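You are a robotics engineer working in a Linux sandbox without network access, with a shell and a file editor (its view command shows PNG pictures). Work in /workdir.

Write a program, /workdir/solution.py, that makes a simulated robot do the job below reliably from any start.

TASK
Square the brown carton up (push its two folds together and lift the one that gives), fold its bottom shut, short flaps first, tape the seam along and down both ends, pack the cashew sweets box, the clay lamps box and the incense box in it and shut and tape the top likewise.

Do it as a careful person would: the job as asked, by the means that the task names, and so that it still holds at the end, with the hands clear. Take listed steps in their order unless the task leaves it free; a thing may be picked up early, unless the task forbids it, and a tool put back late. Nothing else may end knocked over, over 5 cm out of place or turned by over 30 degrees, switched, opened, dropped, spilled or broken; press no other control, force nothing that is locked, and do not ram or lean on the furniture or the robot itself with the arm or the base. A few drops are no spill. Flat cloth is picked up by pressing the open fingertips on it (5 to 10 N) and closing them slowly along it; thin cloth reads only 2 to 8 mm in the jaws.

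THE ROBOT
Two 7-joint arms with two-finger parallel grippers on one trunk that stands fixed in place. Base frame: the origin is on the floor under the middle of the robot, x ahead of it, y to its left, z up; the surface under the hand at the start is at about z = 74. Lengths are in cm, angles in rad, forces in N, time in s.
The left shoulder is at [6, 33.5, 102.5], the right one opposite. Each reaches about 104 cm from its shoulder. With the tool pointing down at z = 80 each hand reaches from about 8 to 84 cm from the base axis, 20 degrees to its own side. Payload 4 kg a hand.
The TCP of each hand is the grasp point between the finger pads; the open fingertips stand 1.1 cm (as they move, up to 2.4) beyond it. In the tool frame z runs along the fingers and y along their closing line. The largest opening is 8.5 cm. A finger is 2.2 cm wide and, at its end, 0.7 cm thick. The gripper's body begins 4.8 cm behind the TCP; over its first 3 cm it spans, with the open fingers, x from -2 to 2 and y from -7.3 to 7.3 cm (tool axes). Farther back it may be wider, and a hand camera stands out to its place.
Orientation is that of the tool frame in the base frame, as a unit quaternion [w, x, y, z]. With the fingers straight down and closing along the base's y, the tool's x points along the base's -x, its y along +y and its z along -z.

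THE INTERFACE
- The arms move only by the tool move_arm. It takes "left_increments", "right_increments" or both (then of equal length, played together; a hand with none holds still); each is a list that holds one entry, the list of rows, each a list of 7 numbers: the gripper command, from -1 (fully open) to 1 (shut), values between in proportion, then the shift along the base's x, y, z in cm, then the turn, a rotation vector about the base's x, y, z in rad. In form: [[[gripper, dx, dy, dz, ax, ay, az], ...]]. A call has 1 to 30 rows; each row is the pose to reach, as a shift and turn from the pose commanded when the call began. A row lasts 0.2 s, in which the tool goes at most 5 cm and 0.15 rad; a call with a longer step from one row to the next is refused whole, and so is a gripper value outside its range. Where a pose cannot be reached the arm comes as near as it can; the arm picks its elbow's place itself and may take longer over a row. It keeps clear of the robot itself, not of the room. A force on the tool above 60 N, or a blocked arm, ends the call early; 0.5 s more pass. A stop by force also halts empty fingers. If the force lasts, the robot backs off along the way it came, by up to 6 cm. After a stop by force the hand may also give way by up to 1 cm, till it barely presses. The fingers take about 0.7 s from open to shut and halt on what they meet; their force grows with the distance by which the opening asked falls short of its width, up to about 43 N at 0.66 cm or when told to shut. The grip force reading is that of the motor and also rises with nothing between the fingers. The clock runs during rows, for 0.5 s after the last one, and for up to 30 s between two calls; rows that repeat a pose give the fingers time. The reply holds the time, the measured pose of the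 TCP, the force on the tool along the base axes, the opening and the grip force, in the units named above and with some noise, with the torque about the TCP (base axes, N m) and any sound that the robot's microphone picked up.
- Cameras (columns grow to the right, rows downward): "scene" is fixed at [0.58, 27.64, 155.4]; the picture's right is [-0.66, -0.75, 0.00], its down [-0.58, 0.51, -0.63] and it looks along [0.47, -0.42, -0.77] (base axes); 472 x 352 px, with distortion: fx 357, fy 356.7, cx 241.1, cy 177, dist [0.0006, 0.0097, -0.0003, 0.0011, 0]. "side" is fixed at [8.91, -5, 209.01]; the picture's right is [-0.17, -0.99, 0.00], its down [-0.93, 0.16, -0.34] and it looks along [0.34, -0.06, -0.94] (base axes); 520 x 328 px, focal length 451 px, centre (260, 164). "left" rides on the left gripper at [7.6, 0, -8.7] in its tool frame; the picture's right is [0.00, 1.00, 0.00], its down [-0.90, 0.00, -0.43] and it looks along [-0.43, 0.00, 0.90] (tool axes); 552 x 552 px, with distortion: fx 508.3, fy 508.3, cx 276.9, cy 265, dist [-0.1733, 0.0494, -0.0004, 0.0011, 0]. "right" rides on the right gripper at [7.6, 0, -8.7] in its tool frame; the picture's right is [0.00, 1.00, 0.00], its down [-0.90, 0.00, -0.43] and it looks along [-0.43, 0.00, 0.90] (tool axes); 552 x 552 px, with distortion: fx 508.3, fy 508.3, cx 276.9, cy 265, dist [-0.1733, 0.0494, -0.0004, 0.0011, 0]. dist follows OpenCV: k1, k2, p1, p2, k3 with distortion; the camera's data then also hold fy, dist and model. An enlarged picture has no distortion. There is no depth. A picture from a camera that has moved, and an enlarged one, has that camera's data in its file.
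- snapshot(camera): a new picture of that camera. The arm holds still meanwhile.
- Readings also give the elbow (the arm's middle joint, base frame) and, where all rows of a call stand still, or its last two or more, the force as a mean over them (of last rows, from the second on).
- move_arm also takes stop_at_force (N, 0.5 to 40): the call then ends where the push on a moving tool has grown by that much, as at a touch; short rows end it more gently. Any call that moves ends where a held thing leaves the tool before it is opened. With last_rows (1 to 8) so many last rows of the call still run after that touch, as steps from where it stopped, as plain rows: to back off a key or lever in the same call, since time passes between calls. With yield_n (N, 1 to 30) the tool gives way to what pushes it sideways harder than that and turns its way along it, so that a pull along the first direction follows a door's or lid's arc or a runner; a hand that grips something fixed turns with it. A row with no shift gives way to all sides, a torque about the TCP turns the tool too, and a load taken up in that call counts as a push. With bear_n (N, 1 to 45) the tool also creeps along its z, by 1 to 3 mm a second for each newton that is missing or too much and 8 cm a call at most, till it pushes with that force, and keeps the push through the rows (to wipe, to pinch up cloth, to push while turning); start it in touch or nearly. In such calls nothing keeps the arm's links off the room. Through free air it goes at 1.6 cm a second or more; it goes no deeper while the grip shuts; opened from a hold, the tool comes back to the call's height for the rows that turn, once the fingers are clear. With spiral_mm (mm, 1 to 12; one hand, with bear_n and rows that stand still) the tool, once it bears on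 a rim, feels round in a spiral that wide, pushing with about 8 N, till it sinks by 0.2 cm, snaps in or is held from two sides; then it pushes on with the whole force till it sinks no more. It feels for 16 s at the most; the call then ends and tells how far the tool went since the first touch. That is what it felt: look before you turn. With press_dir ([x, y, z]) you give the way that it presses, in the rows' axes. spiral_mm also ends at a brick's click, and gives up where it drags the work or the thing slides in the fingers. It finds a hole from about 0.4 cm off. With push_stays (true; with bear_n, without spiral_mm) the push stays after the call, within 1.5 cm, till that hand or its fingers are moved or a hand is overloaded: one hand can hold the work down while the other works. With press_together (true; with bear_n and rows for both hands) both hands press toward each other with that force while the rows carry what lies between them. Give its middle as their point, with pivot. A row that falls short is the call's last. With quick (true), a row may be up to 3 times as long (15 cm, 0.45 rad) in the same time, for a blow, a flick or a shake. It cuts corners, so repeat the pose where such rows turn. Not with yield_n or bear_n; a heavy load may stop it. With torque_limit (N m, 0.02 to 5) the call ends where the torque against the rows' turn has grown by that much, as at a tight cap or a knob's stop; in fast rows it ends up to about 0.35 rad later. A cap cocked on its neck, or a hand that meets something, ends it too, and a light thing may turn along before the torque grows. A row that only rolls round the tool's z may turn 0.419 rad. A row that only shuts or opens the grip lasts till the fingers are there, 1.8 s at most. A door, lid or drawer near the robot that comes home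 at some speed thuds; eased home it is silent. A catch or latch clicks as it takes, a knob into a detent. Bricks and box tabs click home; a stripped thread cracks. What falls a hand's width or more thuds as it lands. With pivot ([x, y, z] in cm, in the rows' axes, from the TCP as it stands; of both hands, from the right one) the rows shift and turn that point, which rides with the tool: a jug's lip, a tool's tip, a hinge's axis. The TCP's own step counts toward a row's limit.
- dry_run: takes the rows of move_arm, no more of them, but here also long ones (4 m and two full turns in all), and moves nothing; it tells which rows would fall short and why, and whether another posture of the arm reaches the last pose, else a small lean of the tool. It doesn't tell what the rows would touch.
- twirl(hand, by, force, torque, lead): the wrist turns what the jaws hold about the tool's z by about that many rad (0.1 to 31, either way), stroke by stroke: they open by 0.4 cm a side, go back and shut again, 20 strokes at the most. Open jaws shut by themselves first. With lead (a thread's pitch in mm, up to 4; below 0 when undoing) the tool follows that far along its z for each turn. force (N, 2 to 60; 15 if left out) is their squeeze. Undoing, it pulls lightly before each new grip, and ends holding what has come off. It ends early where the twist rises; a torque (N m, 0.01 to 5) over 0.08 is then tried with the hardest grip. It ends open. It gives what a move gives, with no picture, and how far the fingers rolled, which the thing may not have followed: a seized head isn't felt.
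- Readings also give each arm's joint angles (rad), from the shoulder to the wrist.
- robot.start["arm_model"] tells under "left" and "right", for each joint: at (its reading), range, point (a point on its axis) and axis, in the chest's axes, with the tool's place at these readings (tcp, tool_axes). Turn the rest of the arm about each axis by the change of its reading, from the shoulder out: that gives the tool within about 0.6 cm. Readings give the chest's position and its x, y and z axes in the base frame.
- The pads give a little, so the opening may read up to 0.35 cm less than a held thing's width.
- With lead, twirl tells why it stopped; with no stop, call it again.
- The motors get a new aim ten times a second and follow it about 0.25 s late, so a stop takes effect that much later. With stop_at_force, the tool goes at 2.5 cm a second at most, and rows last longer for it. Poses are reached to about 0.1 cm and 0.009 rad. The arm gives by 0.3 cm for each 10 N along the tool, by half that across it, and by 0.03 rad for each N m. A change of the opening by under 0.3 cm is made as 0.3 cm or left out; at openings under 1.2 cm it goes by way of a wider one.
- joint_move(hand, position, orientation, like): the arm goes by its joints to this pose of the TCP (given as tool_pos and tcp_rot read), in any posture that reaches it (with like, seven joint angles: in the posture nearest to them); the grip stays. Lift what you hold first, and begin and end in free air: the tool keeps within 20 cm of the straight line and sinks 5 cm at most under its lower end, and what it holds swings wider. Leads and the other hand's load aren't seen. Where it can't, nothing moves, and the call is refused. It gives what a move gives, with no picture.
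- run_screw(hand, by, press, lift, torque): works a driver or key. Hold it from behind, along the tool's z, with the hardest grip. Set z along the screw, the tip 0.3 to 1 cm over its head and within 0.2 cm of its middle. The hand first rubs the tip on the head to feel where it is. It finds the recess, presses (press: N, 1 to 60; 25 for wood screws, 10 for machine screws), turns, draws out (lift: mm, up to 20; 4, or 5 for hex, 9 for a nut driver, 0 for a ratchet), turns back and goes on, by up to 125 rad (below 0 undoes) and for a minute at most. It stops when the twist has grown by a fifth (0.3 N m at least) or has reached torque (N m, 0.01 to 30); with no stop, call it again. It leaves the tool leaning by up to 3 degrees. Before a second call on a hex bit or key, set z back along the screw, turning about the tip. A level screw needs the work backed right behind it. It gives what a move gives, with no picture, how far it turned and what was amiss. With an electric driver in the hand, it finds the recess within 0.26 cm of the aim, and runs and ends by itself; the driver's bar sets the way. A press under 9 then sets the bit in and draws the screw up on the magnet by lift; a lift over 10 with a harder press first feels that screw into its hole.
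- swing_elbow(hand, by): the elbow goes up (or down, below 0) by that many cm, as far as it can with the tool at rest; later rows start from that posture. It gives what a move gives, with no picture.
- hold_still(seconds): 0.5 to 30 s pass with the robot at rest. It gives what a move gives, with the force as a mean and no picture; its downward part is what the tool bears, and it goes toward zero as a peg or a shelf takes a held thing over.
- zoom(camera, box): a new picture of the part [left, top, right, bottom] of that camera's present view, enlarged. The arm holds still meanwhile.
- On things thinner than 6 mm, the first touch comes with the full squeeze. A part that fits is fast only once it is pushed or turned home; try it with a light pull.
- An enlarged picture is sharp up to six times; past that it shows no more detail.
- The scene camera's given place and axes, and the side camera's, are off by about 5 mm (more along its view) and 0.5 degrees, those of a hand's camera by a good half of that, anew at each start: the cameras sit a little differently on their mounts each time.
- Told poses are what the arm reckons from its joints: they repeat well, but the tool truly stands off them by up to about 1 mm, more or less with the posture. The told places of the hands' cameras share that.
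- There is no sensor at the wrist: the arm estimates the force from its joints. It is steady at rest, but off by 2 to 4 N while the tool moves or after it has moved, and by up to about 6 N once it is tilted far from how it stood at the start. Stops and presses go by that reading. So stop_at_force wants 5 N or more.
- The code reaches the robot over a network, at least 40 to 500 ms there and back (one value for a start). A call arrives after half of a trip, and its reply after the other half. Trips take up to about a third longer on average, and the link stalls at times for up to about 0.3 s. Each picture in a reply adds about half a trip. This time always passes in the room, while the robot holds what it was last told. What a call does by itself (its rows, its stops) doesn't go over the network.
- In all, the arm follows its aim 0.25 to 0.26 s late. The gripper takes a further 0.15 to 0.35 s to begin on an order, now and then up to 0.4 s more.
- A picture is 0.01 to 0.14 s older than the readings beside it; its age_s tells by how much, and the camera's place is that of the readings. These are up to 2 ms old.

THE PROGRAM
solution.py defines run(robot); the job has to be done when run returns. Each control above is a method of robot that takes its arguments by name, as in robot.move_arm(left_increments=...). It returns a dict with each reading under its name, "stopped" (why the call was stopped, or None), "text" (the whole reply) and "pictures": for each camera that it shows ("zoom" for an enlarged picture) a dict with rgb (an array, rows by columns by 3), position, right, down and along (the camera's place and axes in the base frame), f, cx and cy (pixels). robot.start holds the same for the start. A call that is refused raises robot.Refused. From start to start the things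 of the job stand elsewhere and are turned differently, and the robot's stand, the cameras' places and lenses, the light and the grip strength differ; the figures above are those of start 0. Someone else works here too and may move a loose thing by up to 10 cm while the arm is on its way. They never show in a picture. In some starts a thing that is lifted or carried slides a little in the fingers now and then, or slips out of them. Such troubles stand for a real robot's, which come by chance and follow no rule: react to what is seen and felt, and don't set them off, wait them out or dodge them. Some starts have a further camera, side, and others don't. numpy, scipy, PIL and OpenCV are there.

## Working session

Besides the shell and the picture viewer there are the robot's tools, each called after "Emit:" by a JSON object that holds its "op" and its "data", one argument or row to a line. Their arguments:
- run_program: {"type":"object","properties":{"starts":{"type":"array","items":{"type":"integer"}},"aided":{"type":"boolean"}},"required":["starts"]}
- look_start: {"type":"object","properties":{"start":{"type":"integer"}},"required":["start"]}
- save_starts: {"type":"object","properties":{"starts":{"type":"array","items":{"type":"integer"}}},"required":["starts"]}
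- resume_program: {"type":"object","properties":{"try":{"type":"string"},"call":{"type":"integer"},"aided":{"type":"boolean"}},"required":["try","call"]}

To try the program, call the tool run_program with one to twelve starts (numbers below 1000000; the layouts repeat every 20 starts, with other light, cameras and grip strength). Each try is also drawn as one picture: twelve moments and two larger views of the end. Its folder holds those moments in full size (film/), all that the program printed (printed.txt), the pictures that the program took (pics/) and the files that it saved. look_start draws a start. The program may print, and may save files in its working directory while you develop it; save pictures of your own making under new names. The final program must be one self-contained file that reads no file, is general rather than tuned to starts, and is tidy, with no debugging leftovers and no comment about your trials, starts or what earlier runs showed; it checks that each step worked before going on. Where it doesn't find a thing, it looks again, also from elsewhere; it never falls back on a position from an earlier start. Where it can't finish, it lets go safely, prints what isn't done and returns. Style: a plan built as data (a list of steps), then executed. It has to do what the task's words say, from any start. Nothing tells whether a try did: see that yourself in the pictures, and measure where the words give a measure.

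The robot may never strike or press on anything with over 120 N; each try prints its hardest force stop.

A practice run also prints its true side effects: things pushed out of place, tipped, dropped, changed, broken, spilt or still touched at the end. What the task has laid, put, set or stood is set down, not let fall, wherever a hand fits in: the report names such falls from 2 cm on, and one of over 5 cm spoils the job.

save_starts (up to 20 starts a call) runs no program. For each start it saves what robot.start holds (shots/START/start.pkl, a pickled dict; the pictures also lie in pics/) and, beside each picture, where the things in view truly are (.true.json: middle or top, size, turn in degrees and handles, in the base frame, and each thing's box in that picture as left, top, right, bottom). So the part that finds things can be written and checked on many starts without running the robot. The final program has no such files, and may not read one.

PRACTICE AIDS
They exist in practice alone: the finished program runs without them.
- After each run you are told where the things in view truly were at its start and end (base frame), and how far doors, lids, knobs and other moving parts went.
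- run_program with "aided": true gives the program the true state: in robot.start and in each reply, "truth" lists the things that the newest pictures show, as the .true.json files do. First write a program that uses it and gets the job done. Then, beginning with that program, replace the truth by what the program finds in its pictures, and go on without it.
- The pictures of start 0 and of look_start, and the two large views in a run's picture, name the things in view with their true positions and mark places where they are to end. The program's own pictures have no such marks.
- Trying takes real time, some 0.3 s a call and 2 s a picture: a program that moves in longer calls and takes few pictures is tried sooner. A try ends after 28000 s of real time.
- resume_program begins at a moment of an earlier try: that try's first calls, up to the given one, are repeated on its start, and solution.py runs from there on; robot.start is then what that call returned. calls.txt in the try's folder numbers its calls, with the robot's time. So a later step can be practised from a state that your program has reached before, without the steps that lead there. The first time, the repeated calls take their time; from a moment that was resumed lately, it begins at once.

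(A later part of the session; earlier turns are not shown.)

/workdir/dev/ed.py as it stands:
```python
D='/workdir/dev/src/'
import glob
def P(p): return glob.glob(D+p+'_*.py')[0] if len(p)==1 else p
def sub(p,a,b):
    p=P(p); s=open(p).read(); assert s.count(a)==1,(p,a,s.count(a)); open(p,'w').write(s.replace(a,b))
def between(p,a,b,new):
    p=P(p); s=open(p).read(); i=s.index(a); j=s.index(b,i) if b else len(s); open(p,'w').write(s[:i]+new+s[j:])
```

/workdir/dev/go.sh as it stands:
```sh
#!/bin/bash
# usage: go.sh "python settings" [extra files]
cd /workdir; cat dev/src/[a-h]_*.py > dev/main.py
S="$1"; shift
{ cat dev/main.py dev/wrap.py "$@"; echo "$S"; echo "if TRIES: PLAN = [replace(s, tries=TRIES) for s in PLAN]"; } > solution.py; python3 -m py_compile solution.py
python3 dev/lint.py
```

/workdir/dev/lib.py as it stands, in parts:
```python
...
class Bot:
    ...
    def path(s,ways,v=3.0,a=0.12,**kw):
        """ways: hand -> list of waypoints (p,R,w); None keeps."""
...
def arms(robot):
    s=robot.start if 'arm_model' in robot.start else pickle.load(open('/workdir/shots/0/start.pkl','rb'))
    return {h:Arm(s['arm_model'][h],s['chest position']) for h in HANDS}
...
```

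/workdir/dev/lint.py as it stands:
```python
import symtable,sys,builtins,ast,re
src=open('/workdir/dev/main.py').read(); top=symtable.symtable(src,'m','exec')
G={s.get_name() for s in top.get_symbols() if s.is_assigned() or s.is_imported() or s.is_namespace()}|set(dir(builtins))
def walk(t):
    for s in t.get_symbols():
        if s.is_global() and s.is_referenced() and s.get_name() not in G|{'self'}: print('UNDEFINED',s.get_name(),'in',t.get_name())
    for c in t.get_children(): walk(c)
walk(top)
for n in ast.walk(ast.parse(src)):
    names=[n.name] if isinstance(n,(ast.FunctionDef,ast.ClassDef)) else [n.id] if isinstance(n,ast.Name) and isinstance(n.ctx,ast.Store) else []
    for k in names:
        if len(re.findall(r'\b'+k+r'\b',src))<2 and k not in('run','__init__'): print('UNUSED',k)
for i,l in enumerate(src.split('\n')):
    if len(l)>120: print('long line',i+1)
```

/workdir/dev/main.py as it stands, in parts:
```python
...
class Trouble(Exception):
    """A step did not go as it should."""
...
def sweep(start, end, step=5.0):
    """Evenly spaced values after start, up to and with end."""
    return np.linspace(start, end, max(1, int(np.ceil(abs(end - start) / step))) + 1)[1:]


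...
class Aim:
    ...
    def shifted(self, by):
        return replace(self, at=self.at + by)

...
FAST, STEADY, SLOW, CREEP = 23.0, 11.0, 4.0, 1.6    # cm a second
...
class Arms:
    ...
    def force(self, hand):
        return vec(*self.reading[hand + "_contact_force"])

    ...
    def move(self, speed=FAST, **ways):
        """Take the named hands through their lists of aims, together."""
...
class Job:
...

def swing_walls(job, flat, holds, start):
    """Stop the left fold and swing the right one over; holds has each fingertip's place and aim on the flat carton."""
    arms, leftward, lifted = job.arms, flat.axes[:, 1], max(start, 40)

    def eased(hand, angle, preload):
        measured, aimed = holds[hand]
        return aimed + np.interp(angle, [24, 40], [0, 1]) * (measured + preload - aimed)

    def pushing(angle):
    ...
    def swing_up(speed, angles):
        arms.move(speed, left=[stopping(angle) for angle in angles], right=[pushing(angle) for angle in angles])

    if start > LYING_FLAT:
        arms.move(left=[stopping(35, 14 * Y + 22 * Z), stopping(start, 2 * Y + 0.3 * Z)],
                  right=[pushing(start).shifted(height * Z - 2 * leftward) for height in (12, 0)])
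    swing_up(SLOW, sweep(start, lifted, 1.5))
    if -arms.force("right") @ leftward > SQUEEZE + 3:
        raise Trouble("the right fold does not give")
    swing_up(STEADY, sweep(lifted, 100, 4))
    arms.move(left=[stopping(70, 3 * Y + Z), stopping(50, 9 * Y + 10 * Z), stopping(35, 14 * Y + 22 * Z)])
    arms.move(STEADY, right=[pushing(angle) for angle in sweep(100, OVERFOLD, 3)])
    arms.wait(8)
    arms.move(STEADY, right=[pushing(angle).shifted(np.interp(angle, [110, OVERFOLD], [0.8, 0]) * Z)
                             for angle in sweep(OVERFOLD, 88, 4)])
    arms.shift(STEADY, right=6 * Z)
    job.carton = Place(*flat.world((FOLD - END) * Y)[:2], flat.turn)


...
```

View /workdir/v/btw2.png

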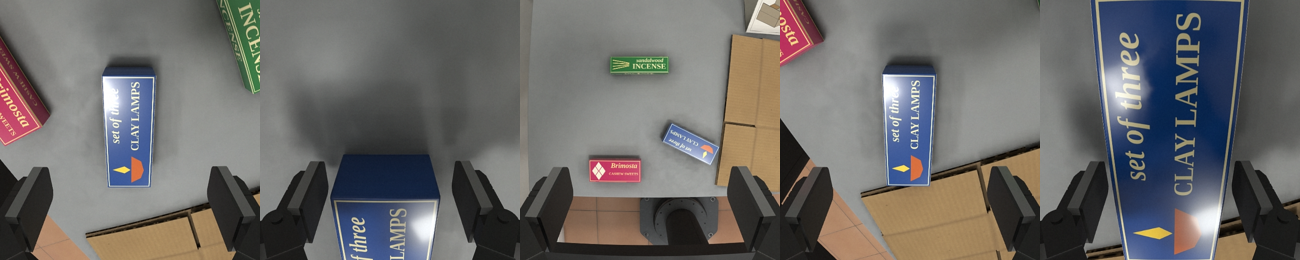

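Emit:
{"op": "run_program", "data": {
  "starts": [0,1,2,4],
  "aided": true
}}

```text
start 0: the program ran to its end; ended at 174 s after 96 calls; force stops 0; side effects: none; picture: runs/087_start0/film.png
truly, at the start (base frame, cm): brown carton middle [47.0, -16.0, 74.2], turned -76.0 degrees; cashew sweets box middle [37.5, 16.9, 75.7], turned -133.0 degrees; brown carton inside top [42.7, -17.1, 82.8], turned -76.0 degrees; clay lamps box middle [51.1, 7.3, 75.9], turned 71.0 degrees; incense box middle [65.8, 12.4, 75.2], turned 57.0 degrees; brown carton back wall middle [51.0, -32.6, 75.2], turned to 178.0 degrees (shut 90.0, open 0.0); brown carton back bottom flap middle [41.9, -34.8, 75.2], turned to 0.0 degrees (shut 90.0, open 0.0); brown carton back top flap middle [60.1, -30.3, 75.2], turned to 0.0 degrees (shut 90.0, open 0.0); brown carton front bottom flap middle [37.9, -18.3, 74.2], turned to 0.0 degrees (shut 90.0, open 0.0); brown carton left wall middle [46.2, -12.6, 74.9], turned to 2.0 degrees (shut 90.0, open 0.0); brown carton front top flap middle [56.1, -13.8, 74.2], turned to 0.0 degrees (shut 90.0, open 0.0); brown carton left bottom flap middle [37.4, -14.8, 74.9], turned to 0.0 degrees (shut 90.0, open 0.0); brown carton left top flap middle [54.9, -10.5, 74.9], turned to 0.0 degrees (shut 90.0, open 0.0); red tape gun middle [48.9, -60.6, 76.9], turned 10.0 degrees; carton leaflet middle [86.4, -24.2, 87.3], turned -80.0 degrees
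truly, at the end (base frame, cm): brown carton middle [36.6, -10.0, 87.6], turned -89.0 degrees; cashew sweets box middle [41.7, 22.4, 75.7], turned -178.0 degrees; brown carton inside top [45.3, -10.0, 92.1], turned -89.0 degrees; clay lamps box middle [55.3, 25.0, 75.9], turned 90.0 degrees; incense box middle [65.8, 18.9, 75.2], turned -90.0 degrees; brown carton left bottom flap middle [45.2, 2.2, 96.6], turned to 0.0 degrees (shut 90.0, open 0.0); brown carton right bottom flap middle [45.4, -22.2, 96.6], turned to 0.0 degrees (shut 90.0, open 0.0); brown carton back bottom flap middle [53.9, -10.0, 97.0], turned to 0.0 degrees (shut 90.0, open 0.0); brown carton front bottom flap middle [36.6, -10.0, 97.0], turned to 0.3 degrees (shut 90.0, open 0.0); brown carton left wall middle [45.2, 2.2, 87.6], turned to 89.4 degrees (shut 90.0, open 0.0); brown carton right wall middle [45.4, -22.2, 87.6], turned to 89.4 degrees (shut 90.0, open 0.0); brown carton back wall middle [53.9, -10.0, 87.6], turned to 90.6 degrees (shut 90.0, open 0.0); brown carton left top flap middle [45.2, 2.2, 78.7], turned to 0.0 degrees (shut 90.0, open 0.0); brown carton right top flap middle [45.4, -22.2, 78.7], turned to -0.0 degrees (shut 90.0, open 0.0); brown carton back top flap middle [53.9, -10.0, 78.3], turned to -0.0 degrees (shut 90.0, open 0.0); brown carton front top flap middle [36.6, -10.0, 78.3], turned to 0.1 degrees (shut 90.0, open 0.0)
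truly, parts that move: brown carton back wall turns from 90 (shut) to 0 (open) degrees: 178 at the start, 45.6 to 178 on the way, 90.6 at the end; brown carton back bottom flap turns from 90 (shut) to 0 (open) degrees: 0 at the start, 0 to 0 on the way, 0 at the end; brown carton back top flap turns from 90 (shut) to 0 (open) degrees: 0 at the start, 0 to 0 on the way, -0 at the end; brown carton front bottom flap turns from 90 (shut) to 0 (open) degrees: 0 at the start, 0 to 0.4 on the way, 0.3 at the end; brown carton left wall turns from 90 (shut) to 0 (open) degrees: 2 at the start, 2 to 134.4 on the way, 89.4 at the end; brown carton front top flap turns from 90 (shut) to 0 (open) degrees: 0 at the start, 0 to 0.1 on the way, 0.1 at the end; brown carton left bottom flap turns from 90 (shut) to 0 (open) degrees: 0 at the start, 0 to 0 on the way, 0 at the end; brown carton left top flap turns from 90 (shut) to 0 (open) degrees: 0 at the start, 0 to 0 on the way, 0 at the end
overfold 75
square the carton up: injected
skew -69.8 True lw=18.1 C(45.2,-7.0,74.2)-90,0
skew 0.7 True lw=90.8 C(45.3,-7.3,74.2)-90,0
done to step 5, call 96, 173.2 s

start 1: the program ran to its end; ended at 202 s after 99 calls; force stops 0; side effects: none; picture: runs/087_start1/film.png
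truly, at the start (base frame, cm): brown carton middle [40.1, -16.2, 74.2], turned -65.0 degrees; cashew sweets box middle [32.2, 14.6, 75.7], turned -78.0 degrees; brown carton inside top [36.0, -18.1, 82.8], turned -65.0 degrees; clay lamps box middle [43.4, 11.9, 75.9], turned -61.0 degrees; incense box middle [56.7, 13.3, 75.2], turned -124.0 degrees; brown carton back wall middle [47.2, -31.7, 75.2], turned to 178.0 degrees (shut 90.0, open 0.0); brown carton back top flap middle [55.7, -27.8, 75.2], turned to 0.0 degrees (shut 90.0, open 0.0); brown carton back bottom flap middle [38.7, -35.6, 75.2], turned to 0.0 degrees (shut 90.0, open 0.0); brown carton front top flap middle [48.6, -12.3, 74.2], turned to 0.0 degrees (shut 90.0, open 0.0); brown carton left wall middle [38.6, -13.0, 74.9], turned to 2.0 degrees (shut 90.0, open 0.0); brown carton left top flap middle [46.8, -9.3, 74.9], turned to 0.0 degrees (shut 90.0, open 0.0); brown carton front bottom flap middle [31.6, -20.1, 74.2], turned to 0.0 degrees (shut 90.0, open 0.0); carton leaflet middle [75.9, -23.0, 87.3], turned -78.0 degrees; brown carton left bottom flap middle [30.5, -16.8, 74.9], turned to 0.0 degrees (shut 90.0, open 0.0); red tape gun middle [43.9, -55.6, 76.9], turned 10.0 degrees
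truly, at the end (base frame, cm): brown carton middle [34.7, -9.8, 87.6], turned -90.0 degrees; cashew sweets box middle [42.7, 26.5, 75.7], turned 0.0 degrees; brown carton inside top [43.4, -9.8, 92.1], turned -90.0 degrees; clay lamps box middle [44.2, 37.0, 75.9], turned 0.0 degrees; incense box middle [63.7, 19.2, 75.2], turned 90.0 degrees; brown carton left bottom flap middle [43.4, 2.3, 96.6], turned to 0.0 degrees (shut 90.0, open 0.0); brown carton right bottom flap middle [43.4, -22.1, 96.6], turned to -0.0 degrees (shut 90.0, open 0.0); brown carton back bottom flap middle [52.1, -10.0, 97.0], turned to 0.0 degrees (shut 90.0, open 0.0); brown carton front bottom flap middle [34.7, -9.8, 97.0], turned to 0.0 degrees (shut 90.0, open 0.0); brown carton left wall middle [43.4, 2.3, 87.6], turned to 89.4 degrees (shut 90.0, open 0.0); brown carton right wall middle [43.4, -22.1, 87.6], turned to 89.4 degrees (shut 90.0, open 0.0); brown carton back wall middle [52.1, -10.0, 87.6], turned to 90.6 degrees (shut 90.0, open 0.0); brown carton left top flap middle [43.4, 2.3, 78.7], turned to 0.0 degrees (shut 90.0, open 0.0); brown carton right top flap middle [43.4, -22.1, 78.7], turned to -0.0 degrees (shut 90.0, open 0.0); brown carton back top flap middle [52.1, -10.0, 78.3], turned to -0.1 degrees (shut 90.0, open 0.0); carton leaflet middle [75.9, -23.0, 87.3], turned -78.0 degrees
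truly, parts that move: brown carton back wall turns from 90 (shut) to 0 (open) degrees: 178 at the start, 48.9 to 178 on the way, 90.6 at the end; brown carton back top flap turns from 90 (shut) to 0 (open) degrees: 0 at the start, -0.1 to 0 on the way, -0.1 at the end; brown carton back bottom flap turns from 90 (shut) to 0 (open) degrees: 0 at the start, 0 to 0 on the way, 0 at the end; brown carton front top flap turns from 90 (shut) to 0 (open) degrees: 0 at the start, 0 to 0.9 on the way, 0.9 at the end; brown carton left wall turns from 90 (shut) to 0 (open) degrees: 2 at the start, 2 to 131.1 on the way, 89.4 at the end; brown carton left top flap turns from 90 (shut) to 0 (open) degrees: 0 at the start, 0 to 0 on the way, 0 at the end; brown carton front bottom flap turns from 90 (shut) to 0 (open) degrees: 0 at the start, 0 to 0 on the way, 0 at the end; brown carton left bottom flap turns from 90 (shut) to 0 (open) degrees: 0 at the start, 0 to 0 on the way, 0 at the end
overfold 124
skew -12.2 True lw=76.6 C(42.7,-9.3,74.2)-90,0
skew -4.8 True lw=84.8 C(42.7,-8.6,74.2)-90,0
done to step 5, call 99, 201.6 s

start 2: the program ran to its end; ended at 182 s after 102 calls; force stops 2, the hardest at 96 N; side effects: none; picture: runs/087_start2/film.png
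truly, at the start (base frame, cm): brown carton middle [45.9, -14.9, 74.2], turned -92.0 degrees; cashew sweets box middle [41.8, 14.9, 75.7], turned -55.0 degrees; brown carton inside top [41.5, -14.7, 82.8], turned -92.0 degrees; clay lamps box middle [57.6, 9.3, 75.9], turned -94.0 degrees; incense box middle [73.8, 2.5, 75.2], turned -87.0 degrees; brown carton back top flap middle [54.8, -32.1, 75.2], turned to 0.0 degrees (shut 90.0, open 0.0); brown carton back wall middle [45.4, -31.8, 75.2], turned to 178.0 degrees (shut 90.0, open 0.0); brown carton back bottom flap middle [36.0, -31.6, 75.2], turned to 0.0 degrees (shut 90.0, open 0.0); red tape gun middle [53.9, -55.6, 76.9], turned 10.0 degrees; brown carton front top flap middle [55.3, -15.1, 74.2], turned to 0.0 degrees (shut 90.0, open 0.0); brown carton left top flap middle [55.0, -11.6, 74.9], turned to 0.0 degrees (shut 90.0, open 0.0); brown carton left wall middle [46.0, -11.3, 74.9], turned to 2.0 degrees (shut 90.0, open 0.0); brown carton front bottom flap middle [36.5, -14.6, 74.2], turned to 0.0 degrees (shut 90.0, open 0.0); brown carton left bottom flap middle [37.0, -11.1, 74.9], turned to 0.0 degrees (shut 90.0, open 0.0)
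truly, at the end (base frame, cm): brown carton middle [47.4, 16.4, 74.2], turned -93.0 degrees; cashew sweets box middle [44.2, 35.8, 75.7], turned 13.0 degrees; brown carton inside top [42.9, 16.7, 82.8], turned -93.0 degrees; clay lamps box middle [61.1, 30.3, 75.9], turned -12.0 degrees; incense box middle [69.8, 33.3, 75.2], turned -12.0 degrees; brown carton back wall middle [46.7, 4.4, 86.5], turned to 135.5 degrees (shut 90.0, open 0.0); brown carton back top flap middle [56.1, 3.9, 86.5], turned to 0.0 degrees (shut 90.0, open 0.0); brown carton back bottom flap middle [37.4, 4.8, 86.5], turned to 0.0 degrees (shut 90.0, open 0.0); brown carton left wall middle [47.7, 22.5, 80.5], turned to 44.5 degrees (shut 90.0, open 0.0); brown carton left top flap middle [56.6, 22.0, 80.4], turned to 1.6 degrees (shut 90.0, open 0.0); brown carton right wall middle [46.4, -1.7, 80.2], turned to 44.5 degrees (shut 90.0, open 0.0); brown carton right top flap middle [55.4, -2.2, 80.2], turned to -0.0 degrees (shut 90.0, open 0.0); brown carton left bottom flap middle [38.7, 22.9, 80.4], turned to 1.1 degrees (shut 90.0, open 0.0)
truly, parts that move: brown carton back top flap turns from 90 (shut) to 0 (open) degrees: 0 at the start, 0 to 0 on the way, 0 at the end; brown carton back wall turns from 90 (shut) to 0 (open) degrees: 178 at the start, 75.7 to 178 on the way, 135.5 at the end; brown carton back bottom flap turns from 90 (shut) to 0 (open) degrees: 0 at the start, 0 to 0 on the way, 0 at the end; brown carton front top flap turns from 90 (shut) to 0 (open) degrees: 0 at the start, 0 to 0 on the way, 0 at the end; brown carton left top flap turns from 90 (shut) to 0 (open) degrees: 0 at the start, 0 to 2.2 on the way, 1.6 at the end; brown carton left wall turns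 from 90 (shut) to 0 (open) degrees: 2 at the start, 2 to 104.3 on the way, 44.5 at the end; brown carton front bottom flap turns from 90 (shut) to 0 (open) degrees: 0 at the start, 0 to 0 on the way, 0 at the end; brown carton left bottom flap turns from 90 (shut) to 0 (open) degrees: 0 at the start, 0 to 1.1 on the way, 1.1 at the end
overfold 103
skew -41.0 True lw=46.4 C(46.1,-6.1,74.2)-90,0
skew -44.4 False ltf=2.2 lw=44.9 C(47.4,16.6,74.2)-93,0
make it stay square: stopped in row 15 (left hand): the force on the tool passed its limit at 96 N (the readings are from after the stop); the commanded pose is now the measured one
skew -42.5 False ltf=2.2 lw=44.9 C(47.4,16.6,74.2)-93,0
make it stay square: stopped in row 12 (left hand): the force on the tool passed its limit at 75 N (the readings are from after the stop); the commanded pose is now the measured one
skew -42.7 False lbf=1.1 ltf=1.6 lw=44.5 C(47.4,16.4,74.2)-93,0
FAILED step 4 make it stay square at call 102, 180.8 s

start 4: the program ran to its end; ended at 258 s after 130 calls; force stops 0; side effects: none; picture: runs/087_start4/film.png
truly, at the start (base frame, cm): brown carton middle [46.4, -15.9, 74.2], turned -7.0 degrees; cashew sweets box middle [39.9, 23.5, 75.7], turned -108.0 degrees; brown carton inside top [45.8, -20.3, 82.8], turned -7.0 degrees; clay lamps box middle [51.5, 13.5, 75.9], turned 64.0 degrees; incense box middle [71.3, 14.9, 75.2], turned -1.0 degrees; brown carton left bottom flap middle [41.8, -24.4, 74.9], turned to 0.0 degrees (shut 90.0, open 0.0); brown carton front bottom flap middle [45.2, -25.2, 74.2], turned to 0.0 degrees (shut 90.0, open 0.0); brown carton left wall middle [42.9, -15.5, 74.9], turned to 2.0 degrees (shut 90.0, open 0.0); brown carton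 back bottom flap middle [62.1, -27.3, 75.2], turned to 0.0 degrees (shut 90.0, open 0.0); brown carton back wall middle [63.2, -18.0, 75.2], turned to 178.0 degrees (shut 90.0, open 0.0); brown carton right bottom flap middle [65.6, -27.3, 74.5], turned to -0.0 degrees (shut 90.0, open 0.0); brown carton left top flap middle [44.0, -6.5, 74.9], turned to 0.0 degrees (shut 90.0, open 0.0); brown carton front top flap middle [47.5, -6.6, 74.2], turned to 0.0 degrees (shut 90.0, open 0.0); brown carton back top flap middle [64.4, -8.6, 75.2], turned to 0.0 degrees (shut 90.0, open 0.0); red tape gun middle [53.9, -55.6, 76.9], turned 10.0 degrees; carton leaflet middle [86.8, -31.1, 87.3], turned -91.0 degrees
truly, at the end (base frame, cm): brown carton middle [37.5, -10.0, 87.6], turned -90.0 degrees; cashew sweets box middle [41.9, 25.1, 75.7], turned -90.0 degrees; brown carton inside top [46.1, -10.0, 92.1], turned -90.0 degrees; clay lamps box middle [52.5, 25.0, 75.9], turned -90.0 degrees; incense box middle [67.5, 19.2, 75.2], turned -90.0 degrees; brown carton left bottom flap middle [46.2, 2.2, 96.6], turned to -0.0 degrees (shut 90.0, open 0.0); brown carton right bottom flap middle [46.1, -22.2, 96.6], turned to -0.0 degrees (shut 90.0, open 0.0); brown carton back bottom flap middle [54.8, -10.0, 97.0], turned to 0.4 degrees (shut 90.0, open 0.0); brown carton front bottom flap middle [37.5, -10.0, 97.0], turned to 0.0 degrees (shut 90.0, open 0.0); brown carton left wall middle [46.2, 2.2, 87.6], turned to 89.9 degrees (shut 90.0, open 0.0); brown carton right wall middle [46.1, -22.2, 87.6], turned to 89.9 degrees (shut 90.0, open 0.0); brown carton back wall middle [54.8, -10.0, 87.6], turned to 90.1 degrees (shut 90.0, open 0.0); brown carton left top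 flap middle [46.2, 2.2, 78.7], turned to 0.2 degrees (shut 90.0, open 0.0); brown carton right top flap middle [46.1, -22.2, 78.7], turned to -0.0 degrees (shut 90.0, open 0.0); brown carton back top flap middle [54.8, -10.0, 78.3], turned to 0.3 degrees (shut 90.0, open 0.0); brown carton front top flap middle [37.5, -10.0, 78.3], turned to -0.0 degrees (shut 90.0, open 0.0)
truly, parts that move: brown carton left bottom flap turns from 90 (shut) to 0 (open) degrees: 0 at the start, 0 to 0 on the way, -0 at the end; brown carton front bottom flap turns from 90 (shut) to 0 (open) degrees: 0 at the start, 0 to 0 on the way, 0 at the end; brown carton left wall turns from 90 (shut) to 0 (open) degrees: 2 at the start, 2 to 131.6 on the way, 89.9 at the end; brown carton back bottom flap turns from 90 (shut) to 0 (open) degrees: 0 at the start, 0 to 0.5 on the way, 0.4 at the end; brown carton back wall turns from 90 (shut) to 0 (open) degrees: 178 at the start, 48.4 to 178 on the way, 90.1 at the end; brown carton right bottom flap turns from 90 (shut) to 0 (open) degrees: -0 at the start, -0.1 to -0 on the way, -0 at the end; brown carton left top flap turns from 90 (shut) to 0 (open) degrees: 0 at the start, 0 to 0.3 on the way, 0.2 at the end; brown carton front top flap turns from 90 (shut) to 0 (open) degrees: 0 at the start, 0 to 0 on the way, -0 at the end
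overfold 112
skew -32.3 True lw=56.7 C(46.0,-7.8,74.2)-89,0
skew -26.1 False lw=62.9 C(46.0,-2.0,74.2)-90,0
skew -12.0 False lw=77.1 C(46.1,0.2,74.2)-91,0
skew -3.9 True lw=86.1 C(46.0,0.7,74.2)-91,0
done to step 5, call 130, 257.4 s
```

```bash
cd /workdir; for s in 2 4; do grep "== 4" -A30 runs/087_start$s/log.txt | grep -v "pic \|fit " | cut -c1-190 | head -17; done; grep "== 3" -A30 runs/087_start2/log.txt | grep -v "pic \|fit " | cut -c1-190 | sed -n '6,12p;17,20p'; grep "== 4" -A12 runs/087_start1/log.txt | grep -v "pic \|fit " | cut -c1-190 | head -9
```

```text
== 4 make it stay square
79 132s swing_walls:1284 L(46.4,8.7,76.8)F(-0,0,0)w0.0 R(45.9,-34.5,86.6)F(1,-1,2)w0.0 | lw=46.4 C(46.1,-6.1,74.2)-90,0
80 133s swing_up:1281 L(46.4,6.7,76.6)F(-2,0,2)w0.0 R(46.0,-32.4,86.8)F(0,-2,0)w0.0 | lw=44.1 C(46.1,-6.5,74.2)-90,0
81 137s swing_up:1281 L(46.5,8.2,76.1)F(-3,2,1)w0.0 R(46.1,-16.1,92.4)F(0,-1,1)w0.0 | lw=103.6 C(46.1,-6.6,74.2)-91,0
82 139s swing_walls:1290 L(46.5,20.4,98.5)F(-0,-1,-0)w0.0 | lw=97.8 C(46.2,-4.8,74.2)-91,0
   MOVED csb (42.1,22.1,75.7) (42.8,31.8,75.7) -2.0 0
   MOVED clb (60.1,22.0,75.9) (61.1,30.3,75.9) -12.0 0
   MOVED ib (69.0,31.0,75.2) (69.8,33.3,75.2) -12.0 0
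83 142s swing_walls:1291 R(46.2,-8.1,88.6)F(1,-2,2)w0.0 | ltf=2.2 lw=44.9 C(47.4,16.6,74.2)-93,0
84 151s wait:541  | ltf=2.2 lw=44.9 C(47.4,16.6,74.2)-93,0
85 154s swing_walls:1293 R(46.1,-19.6,93.6)F(0,-1,-0)w0.0 | ltf=2.2 lw=44.9 C(47.4,16.6,74.2)-93,0
86 155s swing_walls:1295 R(46.1,-19.5,99.6)F(1,0,1)w0.0 | ltf=2.2 lw=44.9 C(47.4,16.6,74.2)-93,0
87 157s travel:563 L(50.6,9.1,117.9)F(-0,0,2)w8.5 R(50.5,-21.5,117.9)F(-0,0,3)w8.5 | ltf=2.2 lw=44.9 C(47.4,16.6,74.2)-93,0
   seen find_carton True (47.2,10.8,-3.7) skew -44.4 folds (2,-1,0,-0)
90 162s swing_walls:1284 L(48.6,33.3,79.8)F(-1,0,4)w0.0 R(45.7,-11.9,87.3)F(-0,0,0)w0.0 | ltf=2.2 lw=44.9 C(47.4,16.6,74.2)-93,0 ! stopped in row 15 (left hand): the force on the tool passed
   MOVED csb (42.8,31.8,75.7) (43.0,32.6,75.7) 2.0 0
91 164s let_go:1325 L(49.0,38.2,79.8)F(1,-1,-1)w0.0 R(45.5,-17.0,87.6)F(-0,2,1)w0.0 | ltf=2.2 lw=44.9 C(47.4,16.6,74.2)-93,0
== 4 make it stay square
89 154s swing_walls:1284 L(46.1,7.4,76.8)F(2,-0,-0)w0.0 R(46.2,-34.5,88.3)F(1,2,2)w0.0 | lw=56.7 C(46.0,-7.8,74.2)-89,0
90 156s swing_up:1281 L(46.1,5.4,76.5)F(0,-0,-0)w0.0 R(46.2,-32.4,88.2)F(1,2,-1)w0.0 | lw=55.4 C(46.0,-8.1,74.2)-89,0
91 159s swing_up:1281 L(46.3,6.6,76.1)F(0,1,-1)w0.0 R(46.1,-17.7,92.4)F(-1,0,0)w0.0 | lw=103.4 C(46.0,-8.2,74.2)-90,0
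92 161s swing_walls:1290 L(46.1,18.8,98.5)F(0,-2,0)w0.0 | lw=102.7 C(46.0,-7.9,74.2)-90,0
93 164s swing_walls:1291 R(46.1,-9.7,88.5)F(-0,2,-1)w0.0 | lw=118.4 C(46.0,-3.0,74.2)-90,0
94 172s wait:541  | lw=118.2 C(46.0,-3.0,74.2)-90,0
95 175s swing_walls:1293 R(46.1,-21.1,93.5)F(-2,1,-1)w0.0 | lw=63.5 C(46.0,-2.0,74.2)-90,0
96 176s swing_walls:1295 R(46.1,-21.1,99.5)F(-1,3,-1)w0.0 | lw=62.9 C(46.0,-2.0,74.2)-90,0
97 179s travel:563 L(50.5,7.4,117.8)F(1,-2,-1)w8.5 R(50.5,-23.2,117.9)F(-0,1,0)w8.5 | lw=62.9 C(46.0,-2.0,74.2)-90,0
   seen find_carton True (46.0,-5.9,-0.9) skew -26.1 folds (0,1,-2,2)
100 183s swing_walls:1284 L(46.4,13.3,76.7)F(0,0,1)w0.0 R(45.8,-27.4,89.3)F(0,2,-0)w0.0 | lw=62.9 C(46.0,-2.0,74.2)-90,0
101 185s swing_up:1281 L(46.4,11.4,76.5)F(0,-1,-1)w0.0 R(45.7,-25.5,89.3)F(-2,-0,1)w0.0 | lw=61.7 C(46.0,-2.4,74.2)-91,0
102 189s swing_up:1281 L(46.5,12.4,76.1)F(1,-0,-0)w0.0 R(45.9,-11.9,92.4)F(-0,-0,-1)w0.0 | lw=103.3 C(46.0,-2.4,74.2)-91,0
103 191s swing_walls:1290 L(46.5,24.5,98.2)F(2,-2,-0)w0.0 | lw=102.9 C(46.0,-2.3,74.2)-91,0
104 194s swing_walls:1291 R(46.1,-3.9,88.5)F(-1,1,1)w0.0 | lw=127.1 C(46.1,0.1,74.2)-91,0
105 203s wait:541  | lw=127 C(46.1,0.1,74.2)-91,0
63 96s square_up:1238 L(46.3,3.7,76.4)F(-1,0,5)w0.0 R(46.0,-39.7,76.7)F(0,0,-0)w0.0 | lw=2 C(46.2,-9.5,74.2)-91,0
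64 97s square_up:1243 L(46.4,4.1,76.4)F(-1,7,6)w0.0 R(46.1,-39.2,76.8)F(-1,-11,1)w0.0 | lw=2 C(46.2,-9.0,74.2)-91,0
65 98s square_up:1243 L(46.5,4.3,76.4)F(-1,11,7)w0.0 R(46.1,-38.9,76.8)F(-1,-14,2)w0.0 | lw=2 C(46.3,-8.7,74.2)-91,0
66 99s square_up:1243 L(46.5,4.5,76.4)F(-0,12,7)w0.0 R(46.1,-38.8,76.8)F(-1,-16,2)w0.0 | lw=2 C(46.3,-8.6,74.2)-91,0
67 105s swing_up:1281 L(46.5,4.6,76.6)F(0,3,2)w0.0 R(46.2,-35.0,86.9)F(-1,-5,2)w0.0 | lw=39.9 C(46.3,-8.5,74.2)-91,0
68 107s swing_up:1281 L(46.6,5.7,76.4)F(-1,3,-1)w0.0 R(46.3,-27.9,91.9)F(-0,-4,3)w0.0 | lw=69.9 C(46.3,-8.4,74.5)-91,2
69 108s raise_elbow:544 L(46.6,5.7,76.2)F(-0,3,-1)w0.0 | lw=69.5 C(46.2,-8.4,74.4)-91,1 e(39,34,129)
74 124s swing_walls:1293 R(46.2,-22.0,93.7)F(1,0,0)w0.0 | lw=78.8 C(46.1,-6.1,74.2)-90,0
75 125s swing_walls:1295 R(46.3,-22.0,99.7)F(-0,1,0)w0.0 | lw=46.4 C(46.1,-6.1,74.2)-90,0
76 127s travel:563 L(50.5,5.2,117.9)F(-1,-0,1)w8.5 R(50.6,-25.6,117.9)F(0,-1,2)w8.5 | lw=46.4 C(46.1,-6.1,74.2)-90,0
   seen find_carton True (46.2,-11.8,-0.7) skew -41.0 folds (1,-1,-1,0)
== 4 make it stay square
78 151s swing_walls:1284 L(43.0,6.4,76.7)F(-1,-0,-1)w0.0 R(42.8,-32.1,91.0)F(2,-1,3)w0.0 | lw=76.6 C(42.7,-9.3,74.2)-90,0
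79 153s swing_up:1281 L(43.0,4.4,76.4)F(-2,2,-0)w0.0 R(42.8,-30.0,91.0)F(2,-2,1)w0.0 | lw=75 C(42.8,-9.7,74.2)-90,0
80 155s swing_up:1281 L(43.2,4.9,76.2)F(-2,1,0)w0.0 R(42.8,-19.3,92.4)F(1,-3,2)w0.0 | lw=104.2 C(42.8,-9.9,74.2)-90,0
81 158s swing_walls:1290 L(42.7,17.3,98.5)F(-3,1,0)w0.0 | lw=103.9 C(42.8,-9.9,74.2)-90,0
82 160s swing_walls:1291 R(42.8,-11.3,88.5)F(0,-2,2)w0.0 | lw=131.1 C(42.7,-8.6,74.2)-90,0
83 169s wait:541  | lw=131 C(42.7,-8.6,74.2)-90,0
84 172s swing_walls:1293 R(42.8,-22.8,93.6)F(0,-2,2)w0.0 | lw=86 C(42.7,-8.6,74.2)-90,0
85 174s swing_walls:1295 R(42.8,-22.7,99.6)F(2,-0,-1)w0.0 | lw=84.8 C(42.7,-8.6,74.2)-90,0
```

```bash
cd /workdir; python3 - <<'EOF'
import glob,re
import numpy as np
rows=[]
for f in sorted(glob.glob('runs/0[5-8]*/log.txt')):
    t=open(f).read()
    if '== 3 square' not in t: continue
    seg=t.split('== 3 square')[1].split('\n== ')[0].split('\n')
    z0=None; hit=None
    for l in seg:
        m=re.search(r'L\(.*R\(([-\d.]+),([-\d.]+),([-\d.]+)\)F\(([-\d]+),([-\d]+),([-\d]+)\)',l)
        if m:
            z=float(m[3])
            if z<77.2: z0=z
            if 92<z<94 and hit is None or 92<z<94 and 'L(' in l and float(re.search(r'L\([-\d.]+,[-\d.]+,([-\d.]+)',l)[1])<78: hit=(z,int(m[6]))
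    if hit and z0: rows.append((hit[0]-z0,hit[0],hit[1],z0))
a=np.array(rows); print(len(a)); print(np.percentile(a,[0,5,25,50,75,95,100],axis=0).round(2))
EOF
```

```text
50
[[15.5  92.3   1.   76.7 ]
 [16.   92.8   6.   76.7 ]
 [16.   92.8   7.   76.7 ]
 [16.1  92.8   8.   76.8 ]
 [16.1  92.9   9.   76.8 ]
 [16.2  92.9  10.55 76.8 ]
 [16.2  92.9  13.   76.8 ]]
```

```bash
cd /workdir; cat > /tmp/e.py <<'EOF'
import sys; sys.path.insert(0,'/workdir/dev')
from ed import *
sub('f', '''    swing_up(STEADY, sweep(lifted, 100, 4))
''', '''    swing_up(STEADY, sweep(lifted, 100, 4))
    bear_on_edge(arms)
''')
sub('f', '''def swing_walls(job, flat, holds, start):''', '''def bear_on_edge(arms):
    """Have the step behind the right fingertips bear on the edge that they push, or the carton would slide away."""
    aim, rises = arms.aims["right"], [0.7, 0.9, 1.1]
    while arms.force("right")[2] < 3.5:
        if not rises:
            raise Trouble("the right fingers do not bear on the carton's edge")
        arms.move(CREEP, right=[aim.shifted(rises.pop(0) * Z)] * 3 + [aim])


def swing_walls(job, flat, holds, start):''')
EOF
python3 /tmp/e.py; dev/go.sh "LAST=4; OVERS=(103,112,124,138,88)" dev/x_skew.py
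```

```text
(no output)
```

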